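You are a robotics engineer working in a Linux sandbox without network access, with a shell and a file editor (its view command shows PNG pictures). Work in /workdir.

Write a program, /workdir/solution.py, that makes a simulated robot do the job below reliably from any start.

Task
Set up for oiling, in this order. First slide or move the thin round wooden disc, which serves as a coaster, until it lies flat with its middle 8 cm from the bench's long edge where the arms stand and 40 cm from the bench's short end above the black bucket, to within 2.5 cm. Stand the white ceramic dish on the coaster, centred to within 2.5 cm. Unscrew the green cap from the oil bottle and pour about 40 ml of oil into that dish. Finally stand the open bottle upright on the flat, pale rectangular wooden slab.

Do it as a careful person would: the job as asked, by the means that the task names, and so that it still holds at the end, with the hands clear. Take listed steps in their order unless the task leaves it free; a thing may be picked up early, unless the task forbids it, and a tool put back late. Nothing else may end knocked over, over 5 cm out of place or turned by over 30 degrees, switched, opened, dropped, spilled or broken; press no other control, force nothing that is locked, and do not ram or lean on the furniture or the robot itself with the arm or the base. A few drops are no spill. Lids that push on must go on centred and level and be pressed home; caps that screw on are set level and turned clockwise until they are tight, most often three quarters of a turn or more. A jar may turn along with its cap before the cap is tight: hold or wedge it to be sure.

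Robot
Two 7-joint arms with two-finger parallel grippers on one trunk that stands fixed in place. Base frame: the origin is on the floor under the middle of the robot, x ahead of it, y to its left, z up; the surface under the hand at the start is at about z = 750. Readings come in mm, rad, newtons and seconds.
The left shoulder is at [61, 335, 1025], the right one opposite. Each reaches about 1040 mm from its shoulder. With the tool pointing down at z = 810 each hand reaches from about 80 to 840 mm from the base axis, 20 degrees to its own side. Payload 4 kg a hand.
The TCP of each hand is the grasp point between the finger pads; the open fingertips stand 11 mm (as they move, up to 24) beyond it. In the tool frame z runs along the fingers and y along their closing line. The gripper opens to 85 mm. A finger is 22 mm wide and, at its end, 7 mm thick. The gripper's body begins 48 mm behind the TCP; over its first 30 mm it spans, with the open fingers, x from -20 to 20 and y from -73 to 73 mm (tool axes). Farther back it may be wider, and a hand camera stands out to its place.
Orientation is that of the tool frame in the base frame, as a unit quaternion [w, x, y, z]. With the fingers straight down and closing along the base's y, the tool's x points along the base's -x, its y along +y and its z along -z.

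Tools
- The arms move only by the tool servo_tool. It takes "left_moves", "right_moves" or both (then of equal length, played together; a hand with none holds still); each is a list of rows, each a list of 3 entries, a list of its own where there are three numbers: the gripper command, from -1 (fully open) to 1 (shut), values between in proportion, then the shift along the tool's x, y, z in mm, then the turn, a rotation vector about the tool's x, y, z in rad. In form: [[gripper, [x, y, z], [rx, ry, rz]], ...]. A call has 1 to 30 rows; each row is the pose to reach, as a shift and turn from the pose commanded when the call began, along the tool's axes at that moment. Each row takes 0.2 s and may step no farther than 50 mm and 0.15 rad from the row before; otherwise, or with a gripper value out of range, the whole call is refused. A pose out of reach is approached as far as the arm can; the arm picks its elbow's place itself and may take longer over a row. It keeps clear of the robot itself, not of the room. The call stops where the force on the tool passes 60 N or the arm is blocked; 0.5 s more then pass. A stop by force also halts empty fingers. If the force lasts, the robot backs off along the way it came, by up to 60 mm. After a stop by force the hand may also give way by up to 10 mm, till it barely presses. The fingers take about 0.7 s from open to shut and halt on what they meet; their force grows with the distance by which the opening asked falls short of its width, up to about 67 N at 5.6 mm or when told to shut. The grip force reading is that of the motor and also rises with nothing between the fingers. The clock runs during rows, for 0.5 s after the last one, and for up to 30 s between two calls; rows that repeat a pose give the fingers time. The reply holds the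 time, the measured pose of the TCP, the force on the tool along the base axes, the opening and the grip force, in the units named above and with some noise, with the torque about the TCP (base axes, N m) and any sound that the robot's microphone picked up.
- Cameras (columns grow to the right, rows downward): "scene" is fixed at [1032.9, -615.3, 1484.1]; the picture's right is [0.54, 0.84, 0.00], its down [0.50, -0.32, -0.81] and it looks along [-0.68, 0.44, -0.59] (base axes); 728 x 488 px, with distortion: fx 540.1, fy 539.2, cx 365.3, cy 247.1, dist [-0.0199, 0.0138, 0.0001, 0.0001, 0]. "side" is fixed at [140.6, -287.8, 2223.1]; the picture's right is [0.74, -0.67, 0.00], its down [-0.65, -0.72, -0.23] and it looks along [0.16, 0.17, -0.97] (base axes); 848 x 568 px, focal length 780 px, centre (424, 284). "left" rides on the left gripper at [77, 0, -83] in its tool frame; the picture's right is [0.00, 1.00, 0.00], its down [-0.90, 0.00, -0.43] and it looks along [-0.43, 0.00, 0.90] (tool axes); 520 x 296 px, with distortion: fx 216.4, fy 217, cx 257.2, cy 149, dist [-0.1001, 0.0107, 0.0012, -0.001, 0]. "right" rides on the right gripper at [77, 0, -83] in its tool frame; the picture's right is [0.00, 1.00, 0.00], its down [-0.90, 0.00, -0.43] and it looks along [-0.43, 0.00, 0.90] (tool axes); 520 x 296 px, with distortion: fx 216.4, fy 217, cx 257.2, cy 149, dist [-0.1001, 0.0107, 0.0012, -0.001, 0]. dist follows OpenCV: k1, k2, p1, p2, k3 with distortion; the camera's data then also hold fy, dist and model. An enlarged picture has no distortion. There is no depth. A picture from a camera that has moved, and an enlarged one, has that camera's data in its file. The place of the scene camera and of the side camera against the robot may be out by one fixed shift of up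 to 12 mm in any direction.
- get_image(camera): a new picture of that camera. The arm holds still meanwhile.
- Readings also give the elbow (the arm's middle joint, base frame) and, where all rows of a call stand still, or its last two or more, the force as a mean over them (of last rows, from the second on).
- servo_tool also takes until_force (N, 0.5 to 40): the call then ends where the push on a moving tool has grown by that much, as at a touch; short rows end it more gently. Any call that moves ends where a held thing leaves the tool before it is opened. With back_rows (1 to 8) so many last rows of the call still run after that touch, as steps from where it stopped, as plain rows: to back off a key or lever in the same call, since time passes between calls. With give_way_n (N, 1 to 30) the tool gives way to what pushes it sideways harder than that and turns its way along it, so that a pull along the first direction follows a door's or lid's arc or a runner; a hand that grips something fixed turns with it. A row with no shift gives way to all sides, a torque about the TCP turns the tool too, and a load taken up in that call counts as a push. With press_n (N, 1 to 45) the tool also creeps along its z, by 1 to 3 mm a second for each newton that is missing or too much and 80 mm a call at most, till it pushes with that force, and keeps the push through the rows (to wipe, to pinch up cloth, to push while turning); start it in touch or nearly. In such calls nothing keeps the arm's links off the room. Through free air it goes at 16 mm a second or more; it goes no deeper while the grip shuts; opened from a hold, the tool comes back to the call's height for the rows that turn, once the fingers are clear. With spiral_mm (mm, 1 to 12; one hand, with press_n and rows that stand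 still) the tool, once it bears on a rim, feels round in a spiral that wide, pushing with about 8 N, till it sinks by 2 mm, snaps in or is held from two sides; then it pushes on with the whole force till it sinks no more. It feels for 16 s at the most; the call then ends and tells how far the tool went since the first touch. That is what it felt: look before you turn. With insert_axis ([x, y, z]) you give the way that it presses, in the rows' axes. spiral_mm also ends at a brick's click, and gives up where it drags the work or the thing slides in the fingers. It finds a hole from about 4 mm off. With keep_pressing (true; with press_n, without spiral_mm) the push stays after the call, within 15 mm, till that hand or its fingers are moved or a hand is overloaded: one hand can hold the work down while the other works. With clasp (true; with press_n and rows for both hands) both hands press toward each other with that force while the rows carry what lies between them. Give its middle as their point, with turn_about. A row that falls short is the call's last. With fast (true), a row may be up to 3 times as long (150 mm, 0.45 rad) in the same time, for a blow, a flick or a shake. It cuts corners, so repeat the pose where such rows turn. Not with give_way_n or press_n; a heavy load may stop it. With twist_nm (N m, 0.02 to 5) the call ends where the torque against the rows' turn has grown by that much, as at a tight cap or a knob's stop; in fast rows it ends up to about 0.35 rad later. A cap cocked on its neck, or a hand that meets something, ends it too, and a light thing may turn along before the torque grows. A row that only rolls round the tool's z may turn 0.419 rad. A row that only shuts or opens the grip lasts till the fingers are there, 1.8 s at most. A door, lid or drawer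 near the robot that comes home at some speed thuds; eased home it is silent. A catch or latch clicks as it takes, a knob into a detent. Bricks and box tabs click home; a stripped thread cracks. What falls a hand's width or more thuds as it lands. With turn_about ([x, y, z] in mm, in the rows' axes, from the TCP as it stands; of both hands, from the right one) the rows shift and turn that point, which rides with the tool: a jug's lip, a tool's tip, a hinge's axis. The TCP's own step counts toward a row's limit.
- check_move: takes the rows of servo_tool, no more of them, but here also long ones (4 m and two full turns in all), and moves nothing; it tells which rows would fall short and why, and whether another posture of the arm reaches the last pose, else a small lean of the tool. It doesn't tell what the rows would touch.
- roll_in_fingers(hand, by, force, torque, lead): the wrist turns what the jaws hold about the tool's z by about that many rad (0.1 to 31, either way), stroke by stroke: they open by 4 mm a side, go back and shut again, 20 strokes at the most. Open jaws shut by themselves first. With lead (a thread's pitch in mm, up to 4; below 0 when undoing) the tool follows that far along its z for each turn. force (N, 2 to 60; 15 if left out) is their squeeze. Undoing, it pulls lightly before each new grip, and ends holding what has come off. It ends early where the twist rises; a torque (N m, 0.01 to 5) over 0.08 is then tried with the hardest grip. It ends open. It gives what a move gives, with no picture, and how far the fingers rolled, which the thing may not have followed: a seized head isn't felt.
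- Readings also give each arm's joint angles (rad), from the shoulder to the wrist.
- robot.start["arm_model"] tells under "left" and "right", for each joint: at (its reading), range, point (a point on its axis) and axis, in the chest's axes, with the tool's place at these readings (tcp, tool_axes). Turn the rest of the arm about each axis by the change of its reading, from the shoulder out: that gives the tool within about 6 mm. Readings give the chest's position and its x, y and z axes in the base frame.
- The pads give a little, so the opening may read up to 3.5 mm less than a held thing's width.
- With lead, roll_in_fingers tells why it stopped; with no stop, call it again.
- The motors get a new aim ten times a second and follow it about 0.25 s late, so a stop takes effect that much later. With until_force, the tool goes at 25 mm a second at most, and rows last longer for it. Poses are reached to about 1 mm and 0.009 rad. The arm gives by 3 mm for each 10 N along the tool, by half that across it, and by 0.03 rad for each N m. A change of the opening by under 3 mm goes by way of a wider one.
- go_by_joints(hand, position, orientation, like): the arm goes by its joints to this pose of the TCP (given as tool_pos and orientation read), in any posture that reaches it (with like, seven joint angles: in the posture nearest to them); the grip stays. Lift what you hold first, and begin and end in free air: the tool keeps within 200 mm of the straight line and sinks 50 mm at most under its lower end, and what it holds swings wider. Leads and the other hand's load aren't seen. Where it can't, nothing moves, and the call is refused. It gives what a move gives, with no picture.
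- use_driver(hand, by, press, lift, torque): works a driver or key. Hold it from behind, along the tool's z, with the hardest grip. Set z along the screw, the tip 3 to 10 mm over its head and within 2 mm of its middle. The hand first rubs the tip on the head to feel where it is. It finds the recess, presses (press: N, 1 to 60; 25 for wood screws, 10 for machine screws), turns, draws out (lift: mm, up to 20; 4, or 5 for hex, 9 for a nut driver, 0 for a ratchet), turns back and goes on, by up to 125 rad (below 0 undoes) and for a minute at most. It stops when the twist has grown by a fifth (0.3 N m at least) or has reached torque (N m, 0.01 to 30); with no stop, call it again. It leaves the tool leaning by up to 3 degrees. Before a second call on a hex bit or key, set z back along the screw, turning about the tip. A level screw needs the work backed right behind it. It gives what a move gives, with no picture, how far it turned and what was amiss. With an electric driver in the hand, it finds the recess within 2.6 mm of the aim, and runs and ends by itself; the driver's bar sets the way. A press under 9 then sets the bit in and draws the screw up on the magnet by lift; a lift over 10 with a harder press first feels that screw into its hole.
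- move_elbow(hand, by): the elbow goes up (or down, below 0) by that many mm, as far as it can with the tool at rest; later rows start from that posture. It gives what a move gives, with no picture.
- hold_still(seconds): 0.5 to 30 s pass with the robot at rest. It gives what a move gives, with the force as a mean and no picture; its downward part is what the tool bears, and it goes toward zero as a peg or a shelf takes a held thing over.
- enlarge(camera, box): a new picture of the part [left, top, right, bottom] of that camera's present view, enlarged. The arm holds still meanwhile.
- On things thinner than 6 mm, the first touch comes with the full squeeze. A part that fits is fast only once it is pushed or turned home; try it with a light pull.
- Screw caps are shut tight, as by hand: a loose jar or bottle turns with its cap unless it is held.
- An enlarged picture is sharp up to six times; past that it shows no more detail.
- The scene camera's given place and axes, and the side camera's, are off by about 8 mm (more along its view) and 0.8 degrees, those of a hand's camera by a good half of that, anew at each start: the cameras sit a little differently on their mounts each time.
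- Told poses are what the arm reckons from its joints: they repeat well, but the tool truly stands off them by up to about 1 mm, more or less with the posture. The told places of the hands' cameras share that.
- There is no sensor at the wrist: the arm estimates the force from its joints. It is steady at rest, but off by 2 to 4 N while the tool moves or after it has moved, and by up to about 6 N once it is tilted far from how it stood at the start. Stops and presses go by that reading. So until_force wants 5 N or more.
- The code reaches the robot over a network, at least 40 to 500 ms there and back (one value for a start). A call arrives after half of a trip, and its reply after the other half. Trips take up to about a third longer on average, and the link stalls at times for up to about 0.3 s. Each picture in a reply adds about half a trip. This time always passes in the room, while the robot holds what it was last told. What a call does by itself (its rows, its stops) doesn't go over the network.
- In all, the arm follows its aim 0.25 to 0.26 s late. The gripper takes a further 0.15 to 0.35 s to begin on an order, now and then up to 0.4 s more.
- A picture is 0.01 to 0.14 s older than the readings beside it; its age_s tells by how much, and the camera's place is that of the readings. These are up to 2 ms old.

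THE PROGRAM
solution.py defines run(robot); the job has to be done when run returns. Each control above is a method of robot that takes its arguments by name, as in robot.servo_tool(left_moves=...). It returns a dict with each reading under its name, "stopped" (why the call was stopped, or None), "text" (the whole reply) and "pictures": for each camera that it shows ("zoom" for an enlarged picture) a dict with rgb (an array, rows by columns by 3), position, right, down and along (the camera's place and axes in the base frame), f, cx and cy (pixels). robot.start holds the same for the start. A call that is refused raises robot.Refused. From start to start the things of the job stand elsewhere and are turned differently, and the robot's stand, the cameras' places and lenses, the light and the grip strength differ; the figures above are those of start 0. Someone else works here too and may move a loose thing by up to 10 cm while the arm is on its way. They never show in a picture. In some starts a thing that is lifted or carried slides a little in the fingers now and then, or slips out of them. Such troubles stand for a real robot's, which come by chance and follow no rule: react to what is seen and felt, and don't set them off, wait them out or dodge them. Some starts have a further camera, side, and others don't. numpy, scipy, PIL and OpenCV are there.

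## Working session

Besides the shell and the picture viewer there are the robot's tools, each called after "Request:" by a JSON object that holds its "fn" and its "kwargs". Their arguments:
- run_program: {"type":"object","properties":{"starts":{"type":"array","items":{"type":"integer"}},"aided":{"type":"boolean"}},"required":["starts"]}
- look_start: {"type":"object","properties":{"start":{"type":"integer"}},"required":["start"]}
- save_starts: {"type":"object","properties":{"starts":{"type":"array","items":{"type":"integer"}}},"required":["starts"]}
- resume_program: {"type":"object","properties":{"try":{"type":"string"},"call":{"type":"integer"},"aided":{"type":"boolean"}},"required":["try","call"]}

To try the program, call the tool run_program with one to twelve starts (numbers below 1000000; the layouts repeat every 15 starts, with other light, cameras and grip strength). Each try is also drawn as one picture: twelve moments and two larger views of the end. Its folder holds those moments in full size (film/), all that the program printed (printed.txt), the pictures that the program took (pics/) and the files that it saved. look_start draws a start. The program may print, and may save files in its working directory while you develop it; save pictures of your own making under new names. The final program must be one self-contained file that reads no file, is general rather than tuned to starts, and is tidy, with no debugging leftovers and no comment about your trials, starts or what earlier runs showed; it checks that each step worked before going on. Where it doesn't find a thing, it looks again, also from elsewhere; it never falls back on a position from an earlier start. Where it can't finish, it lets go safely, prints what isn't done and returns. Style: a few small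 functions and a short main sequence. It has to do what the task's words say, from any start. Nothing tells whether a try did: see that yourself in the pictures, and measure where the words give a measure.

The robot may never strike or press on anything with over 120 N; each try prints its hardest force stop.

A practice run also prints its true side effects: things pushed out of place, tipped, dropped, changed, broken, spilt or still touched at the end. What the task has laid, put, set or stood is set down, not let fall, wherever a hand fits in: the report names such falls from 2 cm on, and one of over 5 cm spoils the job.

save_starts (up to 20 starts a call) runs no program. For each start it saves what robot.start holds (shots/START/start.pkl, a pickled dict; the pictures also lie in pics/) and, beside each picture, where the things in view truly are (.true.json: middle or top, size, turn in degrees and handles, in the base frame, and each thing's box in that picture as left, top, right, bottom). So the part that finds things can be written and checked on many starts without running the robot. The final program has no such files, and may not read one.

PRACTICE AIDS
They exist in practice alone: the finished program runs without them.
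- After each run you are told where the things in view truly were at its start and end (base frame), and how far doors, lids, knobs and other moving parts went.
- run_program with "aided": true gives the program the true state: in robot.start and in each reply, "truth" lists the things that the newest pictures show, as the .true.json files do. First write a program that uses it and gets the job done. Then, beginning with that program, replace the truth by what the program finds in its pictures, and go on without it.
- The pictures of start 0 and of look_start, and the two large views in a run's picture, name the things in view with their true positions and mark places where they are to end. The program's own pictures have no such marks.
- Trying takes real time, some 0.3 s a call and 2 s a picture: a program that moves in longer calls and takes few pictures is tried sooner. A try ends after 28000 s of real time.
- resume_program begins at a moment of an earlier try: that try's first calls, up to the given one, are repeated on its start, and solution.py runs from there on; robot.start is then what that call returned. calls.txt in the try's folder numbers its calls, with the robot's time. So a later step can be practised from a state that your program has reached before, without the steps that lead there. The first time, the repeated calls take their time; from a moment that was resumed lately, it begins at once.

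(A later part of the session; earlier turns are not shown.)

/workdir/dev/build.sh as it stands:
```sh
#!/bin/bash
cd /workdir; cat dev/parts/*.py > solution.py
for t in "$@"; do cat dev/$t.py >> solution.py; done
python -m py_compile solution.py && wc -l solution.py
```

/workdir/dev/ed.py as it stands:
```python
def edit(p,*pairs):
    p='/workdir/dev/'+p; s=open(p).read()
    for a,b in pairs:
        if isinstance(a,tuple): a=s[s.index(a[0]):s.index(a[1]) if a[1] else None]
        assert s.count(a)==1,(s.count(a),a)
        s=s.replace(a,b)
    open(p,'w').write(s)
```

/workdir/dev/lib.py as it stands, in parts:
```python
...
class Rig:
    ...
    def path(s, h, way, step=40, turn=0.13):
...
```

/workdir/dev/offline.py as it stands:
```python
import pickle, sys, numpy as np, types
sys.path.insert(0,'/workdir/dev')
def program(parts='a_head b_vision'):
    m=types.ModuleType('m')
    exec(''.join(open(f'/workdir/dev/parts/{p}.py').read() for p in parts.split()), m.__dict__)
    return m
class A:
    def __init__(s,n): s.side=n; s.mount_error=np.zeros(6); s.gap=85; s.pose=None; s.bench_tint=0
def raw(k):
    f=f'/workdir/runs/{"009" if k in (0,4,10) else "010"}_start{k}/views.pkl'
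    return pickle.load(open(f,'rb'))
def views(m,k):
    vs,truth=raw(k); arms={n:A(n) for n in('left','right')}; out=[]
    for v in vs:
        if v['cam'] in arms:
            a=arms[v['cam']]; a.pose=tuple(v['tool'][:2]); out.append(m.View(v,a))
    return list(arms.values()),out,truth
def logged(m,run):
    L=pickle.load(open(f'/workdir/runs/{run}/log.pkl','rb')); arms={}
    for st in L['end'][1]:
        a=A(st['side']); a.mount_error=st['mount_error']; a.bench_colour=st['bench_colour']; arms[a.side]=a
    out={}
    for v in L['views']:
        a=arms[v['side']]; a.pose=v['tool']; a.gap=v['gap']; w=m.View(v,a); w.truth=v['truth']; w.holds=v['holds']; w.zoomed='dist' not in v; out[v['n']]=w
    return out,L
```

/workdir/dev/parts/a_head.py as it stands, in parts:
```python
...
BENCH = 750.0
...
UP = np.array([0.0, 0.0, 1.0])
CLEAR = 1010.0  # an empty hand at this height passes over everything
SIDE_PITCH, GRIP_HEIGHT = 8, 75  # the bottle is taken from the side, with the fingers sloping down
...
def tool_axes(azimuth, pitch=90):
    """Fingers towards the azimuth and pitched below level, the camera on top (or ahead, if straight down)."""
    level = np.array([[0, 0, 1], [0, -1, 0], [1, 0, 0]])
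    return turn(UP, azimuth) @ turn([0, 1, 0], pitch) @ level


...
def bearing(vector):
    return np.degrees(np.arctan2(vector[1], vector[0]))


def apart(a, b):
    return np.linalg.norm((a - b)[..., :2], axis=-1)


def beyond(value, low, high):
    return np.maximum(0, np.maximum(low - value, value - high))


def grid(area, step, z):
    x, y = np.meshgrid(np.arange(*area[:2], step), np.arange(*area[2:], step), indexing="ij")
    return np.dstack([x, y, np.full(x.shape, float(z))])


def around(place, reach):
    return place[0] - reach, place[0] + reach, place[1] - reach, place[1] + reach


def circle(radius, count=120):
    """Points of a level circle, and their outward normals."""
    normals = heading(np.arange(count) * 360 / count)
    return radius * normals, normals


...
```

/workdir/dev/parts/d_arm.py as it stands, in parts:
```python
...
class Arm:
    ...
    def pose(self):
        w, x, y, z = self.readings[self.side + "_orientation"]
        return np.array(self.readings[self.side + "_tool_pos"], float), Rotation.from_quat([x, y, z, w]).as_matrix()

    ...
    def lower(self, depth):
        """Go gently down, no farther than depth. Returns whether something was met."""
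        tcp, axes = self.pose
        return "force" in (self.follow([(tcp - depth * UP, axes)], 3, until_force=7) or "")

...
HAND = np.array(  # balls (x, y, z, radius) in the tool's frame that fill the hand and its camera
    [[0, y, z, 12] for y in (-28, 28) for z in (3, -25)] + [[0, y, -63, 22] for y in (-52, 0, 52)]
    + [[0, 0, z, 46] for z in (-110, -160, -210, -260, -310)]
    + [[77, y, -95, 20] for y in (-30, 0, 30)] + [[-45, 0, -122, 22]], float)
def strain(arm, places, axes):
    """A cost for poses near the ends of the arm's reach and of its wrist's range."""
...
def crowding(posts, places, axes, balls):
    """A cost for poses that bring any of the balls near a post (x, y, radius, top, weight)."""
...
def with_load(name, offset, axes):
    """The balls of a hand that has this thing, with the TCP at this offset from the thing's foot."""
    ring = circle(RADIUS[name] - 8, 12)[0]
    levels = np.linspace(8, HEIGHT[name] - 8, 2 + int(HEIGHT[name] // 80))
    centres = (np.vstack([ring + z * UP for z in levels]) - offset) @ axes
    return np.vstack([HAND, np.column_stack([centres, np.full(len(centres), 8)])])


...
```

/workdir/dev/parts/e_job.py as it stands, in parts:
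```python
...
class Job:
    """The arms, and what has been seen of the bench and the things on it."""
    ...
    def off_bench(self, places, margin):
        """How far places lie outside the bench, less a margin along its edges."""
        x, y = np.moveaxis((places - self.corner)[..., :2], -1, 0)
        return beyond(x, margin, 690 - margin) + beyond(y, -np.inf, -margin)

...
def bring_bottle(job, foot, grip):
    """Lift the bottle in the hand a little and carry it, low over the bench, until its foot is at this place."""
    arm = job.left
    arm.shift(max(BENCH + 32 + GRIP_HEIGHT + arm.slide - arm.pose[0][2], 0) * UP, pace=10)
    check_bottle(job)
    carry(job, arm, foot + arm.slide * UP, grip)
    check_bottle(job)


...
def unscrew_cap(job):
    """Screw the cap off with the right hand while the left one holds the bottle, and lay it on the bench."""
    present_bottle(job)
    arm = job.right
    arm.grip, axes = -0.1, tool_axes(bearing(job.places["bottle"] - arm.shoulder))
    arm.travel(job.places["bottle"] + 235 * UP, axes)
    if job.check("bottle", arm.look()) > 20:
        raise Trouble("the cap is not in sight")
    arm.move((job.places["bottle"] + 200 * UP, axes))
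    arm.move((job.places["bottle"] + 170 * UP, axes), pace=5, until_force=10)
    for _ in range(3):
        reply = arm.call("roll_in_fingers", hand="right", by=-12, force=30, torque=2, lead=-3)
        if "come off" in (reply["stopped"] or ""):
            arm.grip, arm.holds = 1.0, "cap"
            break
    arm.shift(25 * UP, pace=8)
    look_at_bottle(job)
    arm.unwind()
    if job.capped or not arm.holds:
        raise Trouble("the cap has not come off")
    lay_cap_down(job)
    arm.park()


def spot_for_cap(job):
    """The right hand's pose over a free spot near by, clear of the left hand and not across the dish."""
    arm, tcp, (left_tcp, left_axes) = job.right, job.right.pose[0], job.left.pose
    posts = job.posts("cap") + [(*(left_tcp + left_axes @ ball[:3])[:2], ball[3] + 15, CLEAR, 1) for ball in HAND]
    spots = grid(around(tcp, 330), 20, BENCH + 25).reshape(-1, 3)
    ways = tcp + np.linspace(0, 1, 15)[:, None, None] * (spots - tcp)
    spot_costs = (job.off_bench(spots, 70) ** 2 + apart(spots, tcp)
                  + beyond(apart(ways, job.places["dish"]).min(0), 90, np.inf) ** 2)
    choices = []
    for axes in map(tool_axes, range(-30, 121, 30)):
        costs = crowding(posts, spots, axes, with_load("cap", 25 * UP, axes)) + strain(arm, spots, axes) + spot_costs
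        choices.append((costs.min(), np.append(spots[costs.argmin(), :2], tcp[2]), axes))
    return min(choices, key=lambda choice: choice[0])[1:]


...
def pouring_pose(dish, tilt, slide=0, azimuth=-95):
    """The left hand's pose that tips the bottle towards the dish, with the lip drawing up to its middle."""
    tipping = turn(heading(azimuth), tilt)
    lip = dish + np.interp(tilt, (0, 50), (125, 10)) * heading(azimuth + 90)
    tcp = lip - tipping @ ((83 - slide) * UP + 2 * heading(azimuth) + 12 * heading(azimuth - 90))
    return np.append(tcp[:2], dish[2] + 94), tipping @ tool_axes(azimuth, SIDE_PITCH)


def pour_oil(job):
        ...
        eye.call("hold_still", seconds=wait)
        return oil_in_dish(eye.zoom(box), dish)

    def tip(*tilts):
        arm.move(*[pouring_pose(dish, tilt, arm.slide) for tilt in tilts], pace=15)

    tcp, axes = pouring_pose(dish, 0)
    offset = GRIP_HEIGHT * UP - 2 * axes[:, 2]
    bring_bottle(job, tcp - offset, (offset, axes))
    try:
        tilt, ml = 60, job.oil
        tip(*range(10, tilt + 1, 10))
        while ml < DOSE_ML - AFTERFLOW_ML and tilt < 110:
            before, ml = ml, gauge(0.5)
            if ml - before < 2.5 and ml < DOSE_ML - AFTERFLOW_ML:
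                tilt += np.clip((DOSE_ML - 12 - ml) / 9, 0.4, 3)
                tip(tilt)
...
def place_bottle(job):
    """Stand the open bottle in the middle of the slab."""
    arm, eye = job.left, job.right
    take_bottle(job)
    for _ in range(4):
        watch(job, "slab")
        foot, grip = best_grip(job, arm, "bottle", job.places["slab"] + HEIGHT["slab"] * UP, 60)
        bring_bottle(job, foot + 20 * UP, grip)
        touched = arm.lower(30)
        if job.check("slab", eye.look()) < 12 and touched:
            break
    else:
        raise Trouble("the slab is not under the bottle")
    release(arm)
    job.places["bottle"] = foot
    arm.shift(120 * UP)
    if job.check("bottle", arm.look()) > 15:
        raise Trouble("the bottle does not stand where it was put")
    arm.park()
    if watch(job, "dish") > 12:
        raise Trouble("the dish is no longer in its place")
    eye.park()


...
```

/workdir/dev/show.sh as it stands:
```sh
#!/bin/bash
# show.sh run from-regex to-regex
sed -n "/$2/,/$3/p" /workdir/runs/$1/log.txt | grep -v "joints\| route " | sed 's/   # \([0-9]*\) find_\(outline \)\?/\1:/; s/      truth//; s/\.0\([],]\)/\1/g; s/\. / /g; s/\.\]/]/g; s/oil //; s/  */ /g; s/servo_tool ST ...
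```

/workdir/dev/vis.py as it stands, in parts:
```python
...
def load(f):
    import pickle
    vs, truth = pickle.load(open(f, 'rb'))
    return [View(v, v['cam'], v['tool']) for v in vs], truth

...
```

Request:
{"fn": "run_program", "kwargs": {"starts": [34,38,39,40,41,42,43,44], "aided": true}}

```text
start 34: the program ran to its end; ended at 314 s after 194 calls; force stops 0; side effects: none; picture: runs/020_start34/film.png
truly, at the start (base frame, mm): thin plinth middle [401.0, -170.0, 765.0], turned -135.0 degrees; carving bench top [660.0, -350.0, 750.0], turned -90.0 degrees; oil dish middle [911.0, 177.0, 771.0], turned 120.0 degrees; oil bottle middle [373.0, 288.0, 829.0], turned -113.0 degrees; square plinth middle [560.0, -4.0, 762.0], turned -166.0 degrees; oil bottle cap middle [373.0, 288.0, 903.0], turned -113.0 degrees; wax cake middle [640.0, 210.0, 759.0], turned -90.0 degrees; paint brush middle [740.0, 280.0, 757.0], turned 0.0 degrees
truly, at the end (base frame, mm): thin plinth middle [391.0, -73.0, 765.0], turned -135.0 degrees; carving bench top [660.0, -350.0, 750.0], turned -90.0 degrees; oil dish middle [393.0, -76.0, 801.0], turned 117.0 degrees; oil bottle middle [561.0, -5.0, 854.0], turned -116.0 degrees; square plinth middle [560.0, -4.0, 762.0], turned -166.0 degrees; wax cake middle [640.0, 210.0, 759.0], turned -90.0 degrees; paint brush middle [740.0, 280.0, 757.0], turned 0.0 degrees
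! oil 42.4
end t 314.4 calls 194

start 38: the program ran to its end; ended at 312 s after 198 calls; force stops 0; side effects: none; picture: runs/020_start38/film.png
truly, at the start (base frame, mm): thin plinth middle [594.0, -233.0, 765.0], turned 118.0 degrees; carving bench top [710.0, -300.0, 750.0], turned -90.0 degrees; oil dish middle [873.0, 222.0, 771.0], turned -88.0 degrees; oil bottle middle [598.0, 255.0, 829.0], turned 179.0 degrees; square plinth middle [646.0, 86.0, 762.0], turned -54.0 degrees; oil bottle cap middle [598.0, 255.0, 903.0], turned 179.0 degrees
truly, at the end (base frame, mm): thin plinth middle [445.0, -25.0, 765.0], turned 121.0 degrees; carving bench top [710.0, -300.0, 750.0], turned -90.0 degrees; oil dish middle [446.0, -24.0, 801.0], turned -79.0 degrees; oil bottle middle [644.0, 89.0, 854.0], turned -176.0 degrees; square plinth middle [646.0, 86.0, 762.0], turned -54.0 degrees; wax cake middle [690.0, 260.0, 759.0], turned -90.0 degrees; paint brush middle [790.0, 330.0, 757.0], turned 0.0 degrees
! oil 40.6
end t 312.4 calls 198

start 39: the program ran to its end; ended at 390 s after 192 calls; force stops 0; side effects: none; picture: runs/020_start39/film.png
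truly, at the start (base frame, mm): thin plinth middle [532.0, -437.0, 765.0], turned 32.0 degrees; carving bench top [660.0, -350.0, 750.0], turned -90.0 degrees; oil dish middle [937.0, 237.0, 771.0], turned -177.0 degrees; oil bottle middle [362.0, 254.0, 829.0], turned 95.0 degrees; square plinth middle [638.0, -36.0, 762.0], turned 151.0 degrees; oil bottle cap middle [362.0, 254.0, 903.0], turned 95.0 degrees; wax cake middle [640.0, 210.0, 759.0], turned -90.0 degrees
truly, at the end (base frame, mm): thin plinth middle [391.0, -71.0, 765.0], turned 31.0 degrees; carving bench top [660.0, -350.0, 750.0], turned -90.0 degrees; oil dish middle [393.0, -73.0, 801.0], turned -179.0 degrees; oil bottle middle [637.0, -33.0, 854.0], turned 98.0 degrees; square plinth middle [638.0, -36.0, 762.0], turned 151.0 degrees; wax cake middle [640.0, 210.0, 759.0], turned -90.0 degrees; paint brush middle [740.0, 280.0, 757.0], turned 0.0 degrees
! oil 41.5
end t 389.4 calls 192

start 40: the program ran to its end; ended at 377 s after 178 calls; force stops 0; side effects: oil bottle tipped; spilled 58 ml or g; something was spilt; picture: runs/020_start40/film.png
truly, at the start (base frame, mm): thin plinth middle [539.0, -325.0, 765.0], turned -55.0 degrees; carving bench top [560.0, -400.0, 750.0], turned -90.0 degrees; oil dish middle [866.0, 208.0, 771.0], turned -165.0 degrees; oil bottle middle [473.0, -68.0, 829.0], turned 59.0 degrees; square plinth middle [591.0, -19.0, 762.0], turned 175.0 degrees; oil bottle cap middle [473.0, -68.0, 903.0], turned 59.0 degrees; wax cake middle [540.0, 160.0, 759.0], turned -90.0 degrees; paint brush middle [640.0, 230.0, 757.0], turned 0.0 degrees
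truly, at the end (base frame, mm): thin plinth middle [289.0, -126.0, 765.0], turned -55.0 degrees; carving bench top [560.0, -400.0, 750.0], turned -90.0 degrees; oil dish middle [292.0, -131.0, 801.0], turned 125.0 degrees; oil bottle middle [480.0, -292.0, 778.0], turned 2.0 degrees; square plinth middle [591.0, -19.0, 762.0], turned 175.0 degrees; sanding block middle [570.0, -470.0, 766.0], turned -82.0 degrees; oil bottle cap middle [473.0, -165.0, 758.0], turned 160.0 degrees
Trouble: the bottle has slid in the fingers
Not found: bottle
Not done: pour the oil, stand the bottle on the slab
! oil 0.0
end t 377.3 calls 178

start 41: the program ran to its end; ended at 314 s after 187 calls; force stops 0; side effects: none; picture: runs/020_start41/film.png
truly, at the start (base frame, mm): thin plinth middle [470.0, -213.0, 765.0], turned 166.0 degrees; carving bench top [710.0, -300.0, 750.0], turned -90.0 degrees; oil dish middle [941.0, 253.0, 771.0], turned -180.0 degrees; oil bottle middle [434.0, 316.0, 829.0], turned 160.0 degrees; square plinth middle [755.0, 143.0, 762.0], turned 135.0 degrees; oil bottle cap middle [434.0, 316.0, 903.0], turned 160.0 degrees; wax cake middle [690.0, 260.0, 759.0], turned -90.0 degrees
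truly, at the end (base frame, mm): thin plinth middle [442.0, -25.0, 765.0], turned 166.0 degrees; carving bench top [710.0, -300.0, 750.0], turned -90.0 degrees; oil dish middle [443.0, -27.0, 801.0], turned 179.0 degrees; oil bottle middle [753.0, 145.0, 854.0], turned 160.0 degrees; square plinth middle [755.0, 143.0, 762.0], turned 135.0 degrees; wax cake middle [690.0, 260.0, 759.0], turned -90.0 degrees; oil bottle cap middle [600.0, 29.0, 758.0], turned -95.0 degrees; paint brush middle [790.0, 330.0, 757.0], turned 0.0 degrees
! oil 40.6
end t 314.0 calls 187

start 42: the program ran to its end; ended at 307 s after 185 calls; force stops 0; side effects: none; picture: runs/020_start42/film.png
truly, at the start (base frame, mm): thin plinth middle [542.0, -428.0, 765.0], turned 86.0 degrees; carving bench top [710.0, -300.0, 750.0], turned -90.0 degrees; oil dish middle [830.0, 146.0, 771.0], turned 72.0 degrees; oil bottle middle [534.0, 259.0, 829.0], turned 98.0 degrees; square plinth middle [632.0, -66.0, 762.0], turned 18.0 degrees; oil bottle cap middle [534.0, 259.0, 903.0], turned 98.0 degrees; wax cake middle [690.0, 260.0, 759.0], turned -90.0 degrees; paint brush middle [790.0, 330.0, 757.0], turned 0.0 degrees
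truly, at the end (base frame, mm): thin plinth middle [442.0, -25.0, 765.0], turned 87.0 degrees; carving bench top [710.0, -300.0, 750.0], turned -90.0 degrees; oil dish middle [445.0, -25.0, 801.0], turned 91.0 degrees; oil bottle middle [631.0, -67.0, 854.0], turned 95.0 degrees; square plinth middle [632.0, -66.0, 762.0], turned 18.0 degrees; wax cake middle [690.0, 260.0, 759.0], turned -90.0 degrees; oil bottle cap middle [620.0, 50.0, 758.0], turned -129.0 degrees; paint brush middle [790.0, 330.0, 757.0], turned 0.0 degrees
! oil 40.6
end t 306.5 calls 185

start 43: the program ran to its end; ended at 630 s after 278 calls; force stops 0; side effects: none; picture: runs/020_start43/film.png
truly, at the start (base frame, mm): thin plinth middle [547.0, -57.0, 765.0], turned -96.0 degrees; carving bench top [710.0, -350.0, 750.0], turned -90.0 degrees; oil dish middle [694.0, 84.0, 771.0], turned -179.0 degrees; oil bottle middle [794.0, 67.0, 829.0], turned -109.0 degrees; square plinth middle [662.0, -244.0, 762.0], turned -95.0 degrees; sanding block middle [720.0, -420.0, 766.0], turned -82.0 degrees; oil bottle cap middle [794.0, 67.0, 903.0], turned -109.0 degrees; wax cake middle [690.0, 210.0, 759.0], turned -90.0 degrees
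truly, at the end (base frame, mm): thin plinth middle [442.0, -69.0, 765.0], turned -97.0 degrees; carving bench top [710.0, -350.0, 750.0], turned -90.0 degrees; oil dish middle [445.0, -71.0, 801.0], turned -158.0 degrees; oil bottle middle [663.0, -247.0, 854.0], turned -116.0 degrees; square plinth middle [662.0, -244.0, 762.0], turned -95.0 degrees; wax cake middle [690.0, 210.0, 759.0], turned -90.0 degrees; paint brush middle [790.0, 280.0, 757.0], turned 0.0 degrees
Trouble: the bottle has slid in the fingers
Trouble: the bottle has slid in the fingers
! oil 40.6
end t 629.7 calls 278

start 44: the program ran to its end; ended at 335 s after 191 calls; force stops 0; side effects: none; picture: runs/020_start44/film.png
truly, at the start (base frame, mm): thin plinth middle [345.0, -258.0, 765.0], turned -131.0 degrees; carving bench top [610.0, -350.0, 750.0], turned -90.0 degrees; oil dish middle [578.0, 75.0, 771.0], turned 74.0 degrees; oil bottle middle [350.0, 235.0, 829.0], turned 64.0 degrees; square plinth middle [589.0, -159.0, 762.0], turned -36.0 degrees; oil bottle cap middle [350.0, 235.0, 903.0], turned 64.0 degrees; wax cake middle [590.0, 210.0, 759.0], turned -90.0 degrees; pale torso blank middle [764.0, -241.0, 782.0], turned 96.0 degrees; sanding block middle [620.0, -420.0, 766.0], turned -82.0 degrees
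truly, at the end (base frame, mm): thin plinth middle [338.0, -77.0, 765.0], turned -131.0 degrees; carving bench top [610.0, -350.0, 750.0], turned -90.0 degrees; oil dish middle [340.0, -77.0, 801.0], turned 41.0 degrees; oil bottle middle [587.0, -155.0, 854.0], turned 69.0 degrees; square plinth middle [589.0, -159.0, 762.0], turned -36.0 degrees; wax cake middle [590.0, 210.0, 759.0], turned -90.0 degrees; paint brush middle [690.0, 280.0, 757.0], turned 0.0 degrees; sanding block middle [620.0, -420.0, 766.0], turned -82.0 degrees
! oil 43.3
end t 335.2 calls 191
```

```bash
cd /workdir/dev; ./show.sh 020_start40 "== unscrew" "== survey"; echo; ./show.sh 020_start43 "== unscrew" "oil_in_dish" | grep -v "^== survey" | head -24; echo;  ./show.sh 020_start39 "== unscrew" "== pour"
```

```text
== unscrew the cap # 52 t 117.8| # 53 best_grip bottle [472.8 -69.3 750 ] az -70 z -0.14 cam -70|55:bottle 0.78 [472.8 -70.1 750 ]| check bottle 0.9 err [-0.2 -2.1]|57:bottle 0.81 [473.2 -71.9 750 ]| check bottle 1.9 err [ 0.2 -3.9]|59:neck -0.6 1.5 
True|61:neck 0.1 0.5 True|63:neck 0.6 0.5 True|66:slab 0.63 [590.7 -23.2 750 ] 177| check slab 2.9 err [-0.3 -4.2]| # 67 best_grip bottle [418 38.5 750 ] az -80 z -0.14 cam -80| bottle [473, -68, 829] -> [473, -68, 861] tilt 0|69:neck 1.2 1.0 True| b
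ottle [473, -68, 861] -> [418, 41, 859] tilt 0|71:neck 0.8 1.0 True| bottle [418, 41, 859] -> [417, 40, 829] tilt 0| # 72 left touch [417.6 39.4 825.2] gap 54.4| # 74 best_grip bottle [418 38.5 750 ] az -80 z -0.14 cam -80|76:bottle 0.78 [417.6 38.7 
750 ]| check bottle 0.4 err [-0.4 -1.3]|78:bottle 0.81 [417.2 36.8 750 ]| check bottle 1.9 err [-0.8 -3.2]|80:neck 0.9 1.5 True|82:neck -0.9 0.5 True|84:neck -0.1 0.5 True|87:bottle 0.77 [415.5 36.1 750 ]| check bottle 1.8 err [-1.5 -3.9]| # 90 right
 roll_in_fingers STOP it has come off its thread and is still held [416.6 38.4 929.4] gap 29.2|92:neck 4.9 1.0 False|95:slab 0.69 [590.2 -22.4 750 ] 177| # 97 right touch [466.9 -71.5 773.3] gap 29.2
== pour the # 100 t 227.6|102:dish 0.73 [ 290.4 -131.2 780 ] 0| check dish 1.6 err [-1.6 -0.2]| bottle [417, 39, 829] -> [417, 40, 861] tilt 0|105:neck 3.9 1.0 False| bottle [417, 40, 861] -> [428, -147, 843] tilt 5|107:neck 4.4 -28.0 False|Trouble: 
the bottle has slid in the fingers
== let go # 107 t 236.2|111:neck 3.8 -27.5 False| # 111 best_grip bottle [ 467.7 -202.4 750 ] az -75 z -0.14 cam -75| bottle [429, -147, 844] -> [429, -147, 854] tilt 5| bottle [429, -147, 854] -> [469, -204, 853] tilt 5| bottle [469, -204, 853] -> [
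469, -205, 843] tilt 5| # 114 left touch [ 466.9 -201.3 873.9] gap 54.4| bottle [469, -205, 843] -> [480, -292, 778] tilt 90
== survey # 119 t 258.0

== unscrew the cap # 52 t 135.5| # 53 best_grip bottle [794.1 67 750 ] az -70 z -0.14 cam -70|55:bottle 0.75 [793.4 63.6 750 ]| check bottle 3.5 err [-0.6 -3.4]|57:bottle 0.79 [793.3 62.9 750 ]| check bottle 0.7 err [-0.7 -4.1]|59:neck -0.5 1.0 True|
61:neck 0.3 0.0 True|63:neck -0.2 -1.5 True|66:slab 0.61 [ 661.7 -245.8 750 ] 84| check slab 1.4 err [-0.3 -1.8]| # 67 best_grip bottle [531 88.6 750 ] az -70 z -0.14 cam -70| bottle [793, 66, 829] -> [792, 66, 858] tilt 1|69:neck 1.5 -2.5 True| bott
le [792, 66, 858] -> [530, 91, 862] tilt 1|71:neck 1.7 -3.0 True| bottle [531, 91, 862] -> [531, 90, 829] tilt 0| # 72 left touch [531.6 89.2 826.3] gap 54.3| # 74 best_grip bottle [531 88.6 750 ] az -70 z -0.14 cam -70|76:bottle 0.74 [529.5 88.2 750
 ]| check bottle 1.5 err [-0.5 -1.8]|78:bottle 0.78 [530 86.3 750 ]| check bottle 1.9 err [-0 -3.7]|80:neck 0.3 -0.5 True|82:neck 0.0 -1.0 True|84:neck -0.6 -2.0 True|87:bottle 0.74 [527.2 86.6 750 ]| check bottle 2.8 err [-1.8 -2.4]| # 90 right roll
_in_fingers STOP it has come off its thread and is still held [529.1 88.2 928 ] gap 28.9|92:neck 3.7 -1.5 False|95:slab 0.12 [ 668.7 -178.7 750 ] 81| # 97 right touch [578.5 -21.8 774.6] gap 28.9
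== pour the # 100 t 266.9|102:dish 0.72 [445.4 -73.4 780 ] 0| check dish 2.4 err [ 0.4 -2.4]| bottle [529, 89, 829] -> [528, 89, 862] tilt 0|105:neck 1.7 -2.0 False| bottle [529, 89, 862] -> [582, -80, 878] tilt 0|107:neck 2.5 -1.5 False| bottle [582
, -80, 879] -> [527, -76, 877] tilt 55| # 111 oil_in_dish 0.0 t 286.8 tilt 60.0

== unscrew the cap # 60 t 149.3| # 61 best_grip bottle [360.8 253.9 750 ] az -75 z -0.14 cam -75|63:bottle 0.66 [362 252.1 750 ]| check bottle 2.2 err [-0 -1.9]|65:bottle 0.80 [361.7 250.1 750 ]| check bottle 2.0 err [-0.3 -3.9]|67:neck 0.8 0.5 True|
69:neck -0.1 0.5 True|71:neck 0.1 0.5 True|74:slab 0.65 [637.7 -36 750 ] 150| check slab 0.7 err [-0.3 0 ]| # 75 best_grip bottle [481.1 89.5 750 ] az -70 z -0.14 cam -70| bottle [361, 253, 829] -> [362, 253, 861] tilt 0|77:neck 1.2 0.5 True| bottle 
[362, 253, 861] -> [481, 93, 859] tilt 0|79:neck 2.1 1.5 True| bottle [480, 93, 860] -> [480, 93, 829] tilt 0| # 80 left touch [480.3 91.4 824.8] gap 54.5| # 82 best_grip bottle [481.1 89.5 750 ] az -70 z -0.14 cam -70|84:bottle 0.77 [479.3 90.2 750 
]| check bottle 1.9 err [-0.7 -2.8]|86:bottle 0.81 [479.8 88.1 750 ]| check bottle 2.2 err [-0.2 -4.9]|88:neck 0.4 1.0 True|90:neck -0.1 -0.5 True|92:neck -0.5 1.0 True|95:bottle 0.73 [476.4 89 750 ]| check bottle 3.6 err [-1.6 -3 ]| # 98 right roll_
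in_fingers STOP it has come off its thread and is still held [476.9 90.8 929 ] gap 29.1|100:neck 4.0 0.5 False|103:slab 0.62 [636.7 -37 750 ] 150| # 105 right touch [527 -19.5 775.5] gap 29.1
== pour the # 108 t 274.4
```

View /workdir/runs/020_start40/film.png

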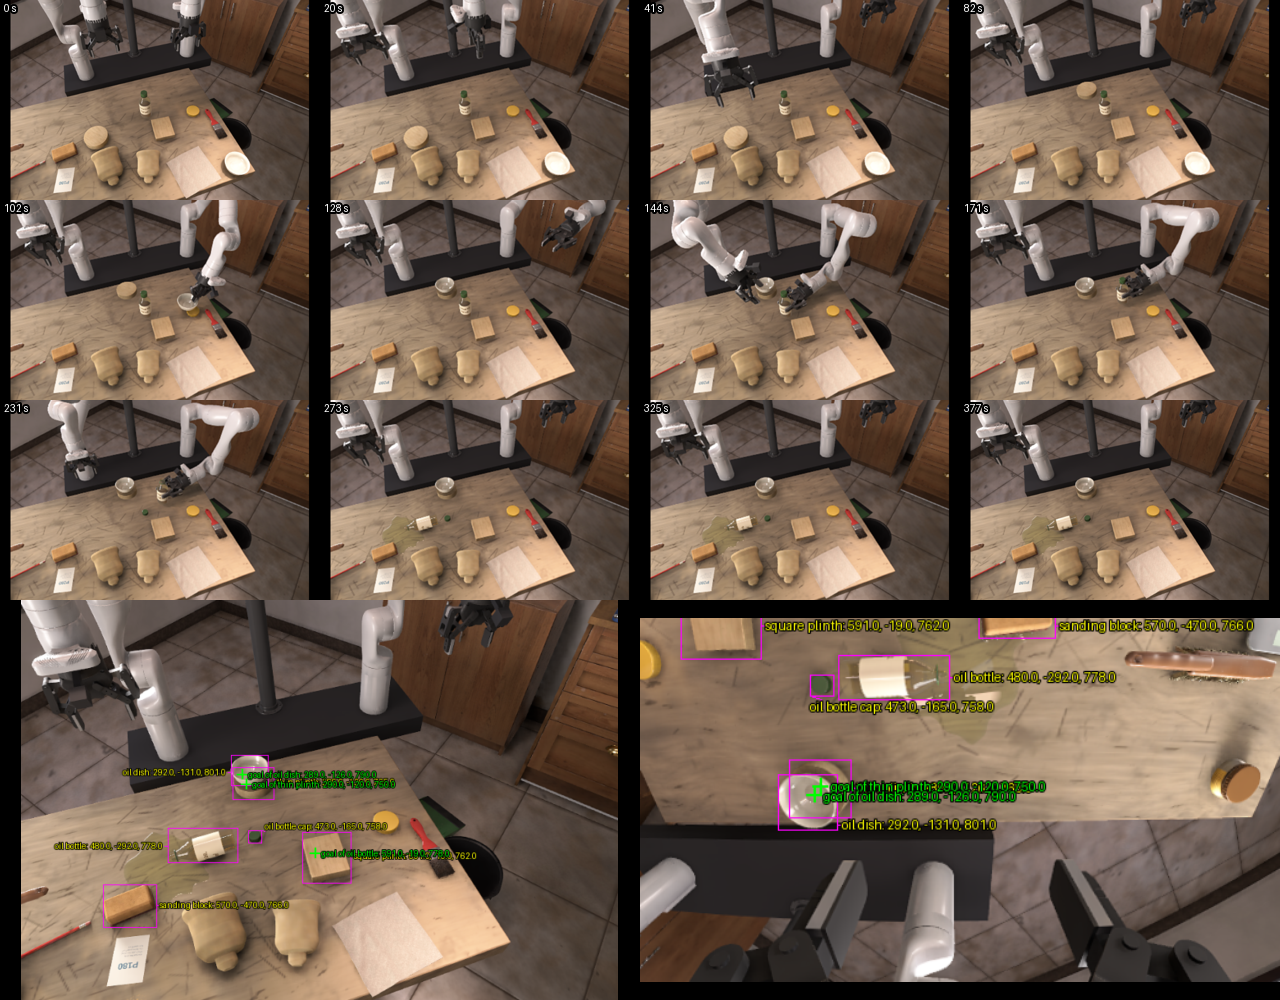

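```bash
cd /workdir/dev && grep -v "oil_in_dish 0.0\|joints\|search\|find_outline\|find_bottle\|check " ../runs/020_start43/log.txt | sed -n '/== pour/,$p' | sed 's/   # \([0-9]*\) find_/\1:/; s/      truth oil//; s/\.0\([],]\)/\1/g; s/  */ /g; s/servo_tool STOP stopped in row [0-9]* ([a-z]* hand): the force.*go[t]* /touch /' | cut -c1-130 | paste -sd'|' | fold -w 250; grep " route " ../runs/020_start40/log.txt | tail -2
```

```text
== pour the oil # 100 t 266.9| bottle [529, 89, 829] -> [528, 89, 862] tilt 0|105:neck 1.7 -2.0 False| # 105 route [534 71 860] [545 37 863] [555 3 867] [566 -31 870] [576 -65 874]| bottle [529, 89, 862] -> [582, -80, 878] tilt 0|107:neck 2.5 -1.5 Fa
lse| bottle [582, -80, 879] -> [527, -76, 877] tilt 55|113:neck -0.1 -1.0 False| bottle [530, -75, 876] -> [533, -76, 876] tilt 66|117:neck 0.0 -1.5 False|121:neck 0.0 -1.0 False|125:neck 0.7 -1.0 False|129:neck 0.8 -1.0 False|133:neck 0.1 -1.0 False
|137:neck 0.8 -1.5 False|141:neck 0.9 -1.5 False|145:neck 0.4 -1.5 False| # 147 oil_in_dish 10.8 t 322.6 tilt 87.1| # 149 oil_in_dish 19.4 t 324.8 tilt 87.1| # 151 oil_in_dish 20.9 t 326.8 tilt 87.1|153:neck 1.0 -2.0 False| # 155 oil_in_dish 28.5 t 3
30.6 tilt 87.8| # 157 oil_in_dish 29.5 t 332.6 tilt 87.9|159:neck 1.8 -1.5 False| # 161 oil_in_dish 32.5 t 336.4 tilt 88.2| bottle [535, -76, 875] -> [550, -78, 877] tilt 30| bottle [550, -78, 877] -> [582, -80, 877] tilt 0| # 165 oil_in_dish 40.6 t 
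347.7 tilt 0.3|== stand the bottle on the slab # 166 t 351.8| # 168 best_grip bottle [ 661.6 -246. 775. ] az -70 z -0.14 cam -70|170:neck 2.3 -2.0 False| # 170 route [589 -96 874] [ 604 -126 873] [ 618 -155 873] [ 632 -185 872] [ 647 -215 872] [ 661 
-244 872]| bottle [583, -80, 877] -> [661, -238, 868] tilt 4|172:neck 2.1 -18.5 False|Trouble: the bottle has slid in the fingers|== let go # 172 t 362.9|176:neck 1.5 -18.5 False| # 176 best_grip bottle [ 662.4 -123.7 750. ] az -70 z -0.14 cam -70| b
ottle [661, -238, 868] -> [660, -238, 873] tilt 4| # 177 route [ 662 -229 877] [ 662 -214 877] [ 662 -198 877] [ 662 -183 878] [ 662 -168 878] [ 662 -152 878] [ 662 -137 878] [ 662| bottle [660, -238, 873] -> [660, -116, 875] tilt 4| bottle [660, -11
6, 875] -> [661, -117, 830] tilt 4| # 179 left touch [ 662.5 -122.5 834.6] gap 53.6| bottle [661, -117, 830] -> [662, -122, 829] tilt 0|== survey # 184 t 392.8|== stand the bottle on the slab # 203 t 445.5| # 204 best_grip bottle [ 663.3 -122.1 750. 
] az -70 z -0.14 cam -70|210:neck 1.4 1.5 False|212:neck -0.3 0.0 False|214:neck 0.7 -0.5 False| # 217 best_grip bottle [ 661.7 -245.7 775. ] az -70 z -0.14 cam -70| bottle [662, -122, 829] -> [664, -128, 830] tilt 1|219:neck 0.4 -23.0 False|Trouble:
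 the bottle has slid in the fingers|== let go # 219 t 486.3|223:neck 0.6 -23.0 False| # 223 best_grip bottle [ 660.9 -119.8 750. ] az -70 z -0.14 cam -70| bottle [664, -128, 830] -> [664, -128, 855] tilt 1| # 224 route [ 660 -119 881] [ 660 -118 881]
| bottle [664, -127, 856] -> [664, -127, 829] tilt 1| # 226 left touch [ 660.7 -118.6 855.3] gap 54.0|== survey # 231 t 513.2|== stand the bottle on the slab # 250 t 562.9| # 251 best_grip bottle [ 663.7 -127.4 750. ] az -70 z -0.14 cam -70|257:neck 
0.8 1.0 False|259:neck 0.8 1.5 False|261:neck -0.3 0.5 False| # 264 best_grip bottle [ 661.8 -245.7 775. ] az -70 z -0.14 cam -70| bottle [662, -127, 829] -> [662, -128, 860] tilt 0|266:neck 1.8 0.0 False| # 266 route [ 661 -131 859] [ 663 -143 861] 
[ 665 -161 863] [ 666 -182 865] [ 664 -202 866] [ 662 -222 868] [ 661 -244 870]| bottle [662, -128, 859] -> [663, -246, 873] tilt 0|268:neck 3.0 0.5 False| bottle [662, -246, 873] -> [663, -247, 854] tilt 0| # 269 left touch [ 661.4 -244.2 851.2] gap
 54.0|! oil 40.6|end t 629.7 calls 278
   # 105 route [417  24 859] [420  -8 862] [423 -42 865] [424 -75 868] [ 426 -108  871] [ 428 -142  874]
   # 112 route [ 436 -154  884] [ 444 -166  884] [ 451 -177  884] [ 459 -189  884] [ 467 -200  885]
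```

```bash
cd /workdir/dev && python - <<'E'
import sys; sys.path.insert(0,'/workdir/dev')
from offline import *
import cv2
m=program('a_head b_vision c_cap d_arm e_job')
V,L=logged(m,'020_start40')
for n in sorted(V):
    if 92<=n<=124:
        t=V[n].truth; print(n,V[n].arm.side,V[n].tool[0].round(),[ (t[k]['centre'],t[k].get('tilt')) for k in ('oil bottle','oil bottle cap') if k in t])
cv2.imwrite('/workdir/my/z.png',np.uint8(np.hstack([V[n].rgb for n in (105,107)]))[...,::-1])
E
sed -n '100,120p' ../runs/020_start40/calls.txt | cut -c1-150; ls ../runs/020_start40/film
```

```text
92 left [417.  39. 825.] [([417.0, 39.0, 829.0], 0), ([417.0, 38.0, 939.0], 0)]
95 right [467. -72. 954.] [([417.0, 39.0, 829.0], 0), ([467.0, -71.0, 940.0], 0)]
102 right [ 271. -302.  930.] [([417.0, 39.0, 829.0], 0), ([467.0, -71.0, 758.0], 0)]
103 right [ 271. -302.  930.] [([417.0, 39.0, 829.0], 0), ([467.0, -71.0, 758.0], 0)]
105 left [417.  39. 857.] [([417.0, 40.0, 861.0], 0), ([467.0, -71.0, 758.0], 0)]
107 left [ 427. -143.  873.] [([429.0, -147.0, 843.0], 5), ([473.0, -166.0, 758.0], 0)]
111 left [ 428. -142.  874.] [([429.0, -147.0, 844.0], 5), ([473.0, -166.0, 758.0], 0)]
120 right [ 400. -380. 1129.] [([480.0, -292.0, 778.0], 90), ([473.0, -165.0, 758.0], 0)]
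124 left [ 468.    0. 1131.] [([480.0, -292.0, 778.0], 90), ([473.0, -165.0, 758.0], 0)]
100 227.6 s servo_tool
101 231.2 s servo_tool
102 231.2 s get_image
103 231.4 s enlarge
104 232.8 s servo_tool
105 232.9 s get_image
106 236.2 s servo_tool
107 236.5 s get_image
108 237.9 s servo_tool
109 239.5 s servo_tool
110 242.2 s servo_tool
111 242.2 s get_image
112 244.8 s servo_tool
113 246.6 s servo_tool
114 248.6 s servo_tool
115 250.0 s servo_tool
116 251.6 s servo_tool
117 252.4 s servo_tool
118 254.0 s servo_tool
119 258.0 s servo_tool
120 258.1 s get_image
00_0s.png
01_20s.png
02_41s.png
03_82s.png
04_102s.png
05_128s.png
06_144s.png
07_171s.png
08_231s.png
09_273s.png
10_325s.png
11_377s.png
```

View /workdir/my/z.png

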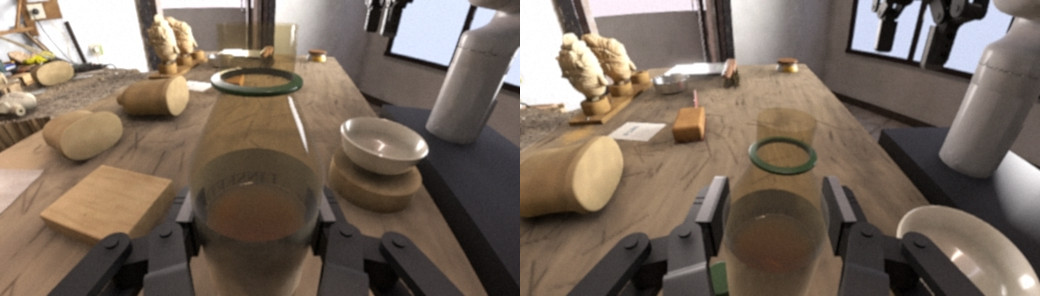

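```bash
cd /workdir/dev && python - <<'E'
from ed import edit
edit('parts/e_job.py',
(("def spot_for_cap","    choices = []\n    for axes in map(tool_axes"),'''def spot_for_cap(job):
    """The right hand's pose over a free spot: clear of the left hand and the bottle's way, and not across the dish."""
    arm, tcp, (left_tcp, left_axes) = job.right, job.right.pose[0], job.left.pose
    posts = job.posts("cap") + [(*(left_tcp + left_axes @ ball[:3])[:2], ball[3] + 15, CLEAR, 1) for ball in HAND]
    spots = grid(around(tcp, 400), 20, BENCH + 25).reshape(-1, 3)

    def crossing(start, end, place, margin):
        way = start + np.linspace(0, 1, 15)[:, None, None] * (end - start)
        return beyond(apart(way, place).min(0), margin, np.inf) ** 2

    spout = pouring_pose(job.places["dish"], 0)[0]
    spot_costs = (job.off_bench(spots, 70) ** 2 + apart(spots, tcp) + crossing(tcp, spots, job.places["dish"], 90)
                  + crossing(tcp, spout, spots, 110) + crossing(spout, job.places["slab"], spots, 110))
'''),
("""    bring_bottle(job, tcp - offset, (offset, axes))""","""    bring_bottle(job, np.append((tcp - offset)[:2], BENCH + 40), (offset, axes))"""),
("""        bring_bottle(job, foot + 20 * UP, grip)
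        touched = arm.lower(30)""","""        bring_bottle(job, foot + 16 * UP, grip)
        touched = arm.lower(26)"""),
("BENCH + 32 + GRIP_HEIGHT","BENCH + 30 + GRIP_HEIGHT"))
E
cat > /tmp/capspot.py <<'E'
import sys,re,glob,os; sys.path.insert(0,'/workdir/dev')
from offline import *
import cv2
m=program('a_head b_vision c_cap d_arm e_job')
tiles=[]
for k in range(30,45):
    d=sorted(glob.glob(f'/workdir/runs/0[12]?_start{k}'))[-1]; L=pickle.load(open(d+'/log.pkl','rb'))
    n=[n for n,s in L['states'].items() if 'cap' in s[0]['places']][0]; js,arms=L['states'][n]
    job=m.Job.__new__(m.Job); job.__dict__.update(js); old=job.places.pop('cap')
    class AA: pass
    job.left,job.right=AA(),AA(); job.right.shoulder=arms[1]['shoulder']; S=job.places['bottle']
    job.left.pose=(S+75*m.UP,m.tool_axes(-70,8)); job.right.pose=(S+205*m.UP,None)
    p,ax=m.spot_for_cap(job); q=np.append(p[:2],775)
    print(k,'old',old[:2].round(),'new',p[:2].round(),'az',round(m.bearing(ax[:,0])),'strain',m.strain(job.right,q,ax).round(),m.strain(job.right,p,ax).round(),'crowd',m.crowding(job.posts('cap'),q,ax,m.with_load('cap',25*m.UP,ax)).round())
    im=np.full((330,400,3),255,np.uint8); px=lambda a:(int((400-a[1])/2.5),int((1000-a[0])/2.5))
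    for x,y,r,top,w in job.posts('cap'): cv2.circle(im,px((x,y)),int(r/2.5),(0,0,0) if w==1 else (170,170,170),1)
    P=m.pouring_pose(job.places['dish'],0)[0]
    cv2.line(im,px(S),px(P),(255,0,0)); cv2.line(im,px(P),px(job.places['slab']),(255,0,0)); cv2.line(im,px(S),px(p),(0,160,0)); cv2.circle(im,px(p),6,(0,160,0),-1); cv2.circle(im,px(old),6,(0,0,255),1)
    cv2.putText(im,str(k),(5,20),0,0.6,(0,0,0)); im[-1]=0; im[:,-1]=0; tiles.append(im[40:,:])
cv2.imwrite('/workdir/my/z.png',cv2.resize(np.vstack([np.hstack(tiles[i:i+5]) for i in (0,5,10)]),None,fx=.7,fy=.7,interpolation=cv2.INTER_AREA))
E
python /tmp/capspot.py
```

```text
30 old [481. -24.] new [568.  87.] az 30 strain 0.0 599.0 crowd 0.0
31 old [659. -29.] new [687. -82.] az -30 strain 0.0 1412.0 crowd 0.0
32 old [529.  79.] new [ 539. -172.] az 0 strain 0.0 0.0 crowd 0.0
33 old [628.  41.] new [635. -13.] az -30 strain 0.0 296.0 crowd 0.0
34 old [ 528. -122.] new [658. -73.] az -30 strain 0.0 145.0 crowd 0.0
35 old [531. -19.] new [618.  48.] az 30 strain 4.0 1616.0 crowd 0.0
36 old [527. -22.] new [614.  45.] az 0 strain 0.0 1200.0 crowd 0.0
37 old [478.  27.] new [567. 115.] az 30 strain 1.0 1557.0 crowd 0.0
38 old [559.  14.] new [688. -79.] az -30 strain 0.0 1498.0 crowd 0.0
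39 old [527. -20.] new [ 496. -191.] az -30 strain 0.0 0.0 crowd 0.0
40 old [467. -72.] new [576.  96.] az -30 strain 0.0 1196.0 crowd 80.0
41 old [600.  29.] new [689. -81.] az -30 strain 0.0 1333.0 crowd 0.0
42 old [621.  50.] new [ 549. -142.] az 30 strain 0.0 0.0 crowd 6.0
43 old [578. -22.] new [ 547. -253.] az -30 strain 0.0 0.0 crowd 0.0
44 old [496. -23.] new [565.  27.] az 0 strain 0.0 0.0 crowd 0.0
```

View /workdir/my/z.png

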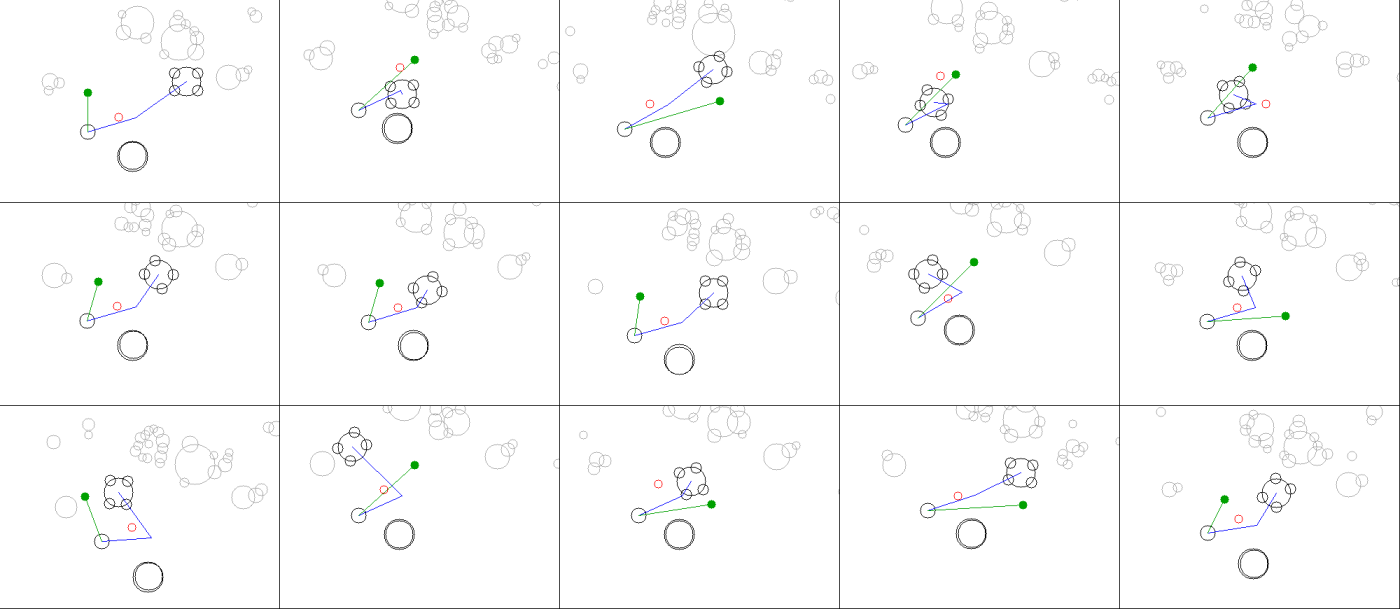

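```bash
cd /workdir/dev && python - <<'E'
from ed import edit
edit('parts/e_job.py',
("""    choices = []
    for axes in map(tool_axes, range(-30, 121, 30)):
        costs = crowding(posts, spots, axes, with_load("cap", 25 * UP, axes)) + strain(arm, spots, axes) + spot_costs
        choices.append((costs.min(), np.append(spots[costs.argmin(), :2], tcp[2]), axes))
""","""    above, choices = spots + (tcp[2] - spots[0, 2]) * UP, []
    for axes in map(tool_axes, range(-30, 121, 30)):
        costs = crowding(posts, spots, axes, with_load("cap", 25 * UP, axes)) + strain(arm, above, axes) + spot_costs
        choices.append((costs.min(), above[costs.argmin()], axes))
"""))
E
python /tmp/capspot.py | awk '{print $1,$6,$7,$8,$9,$10,$11,$12,$13,$14,$15,$16}' | paste -sd'|'; ./build.sh tail
```

```text
30 [568. 47.] az 0 strain 0.0 2.0 crowd 0.0  |31 [ 587. -142.] az 90 strain 0.0 0.0 crowd 0.0 |32 [ 539. -172.] az 0 strain 0.0 0.0 crowd 0.0 |33 [615. -53.] az -30 strain 0.0 0.0 crowd 0.0  |34 new [ 638. -113.] az -30 strain 0.0 0.0 crowd 0.0|35 [618. -12.] az 30 strain 0.0 105.0 crowd 0.0  |36 [614. -15.] az 60 strain 0.0 22.0 crowd 1.0  |37 [567. 35.] az -30 strain 0.0 0.0 crowd 0.0  |38 [ 628. -139.] az -30 strain 0.0 0.0 crowd 0.0 |39 [ 496. -191.] az -30 strain 0.0 0.0 crowd 0.0 |40 [ 556. -184.] az -30 strain 0.0 0.0 crowd 0.0 |41 [ 549. -141.] az -30 strain 0.0 0.0 crowd 0.0 |42 [ 549. -142.] az 30 strain 0.0 0.0 crowd 6.0 |43 [ 547. -253.] az -30 strain 0.0 0.0 crowd 0.0 |44 [565. 27.] az 0 strain 0.0 0.0 crowd 0.0  
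1123 solution.py
```

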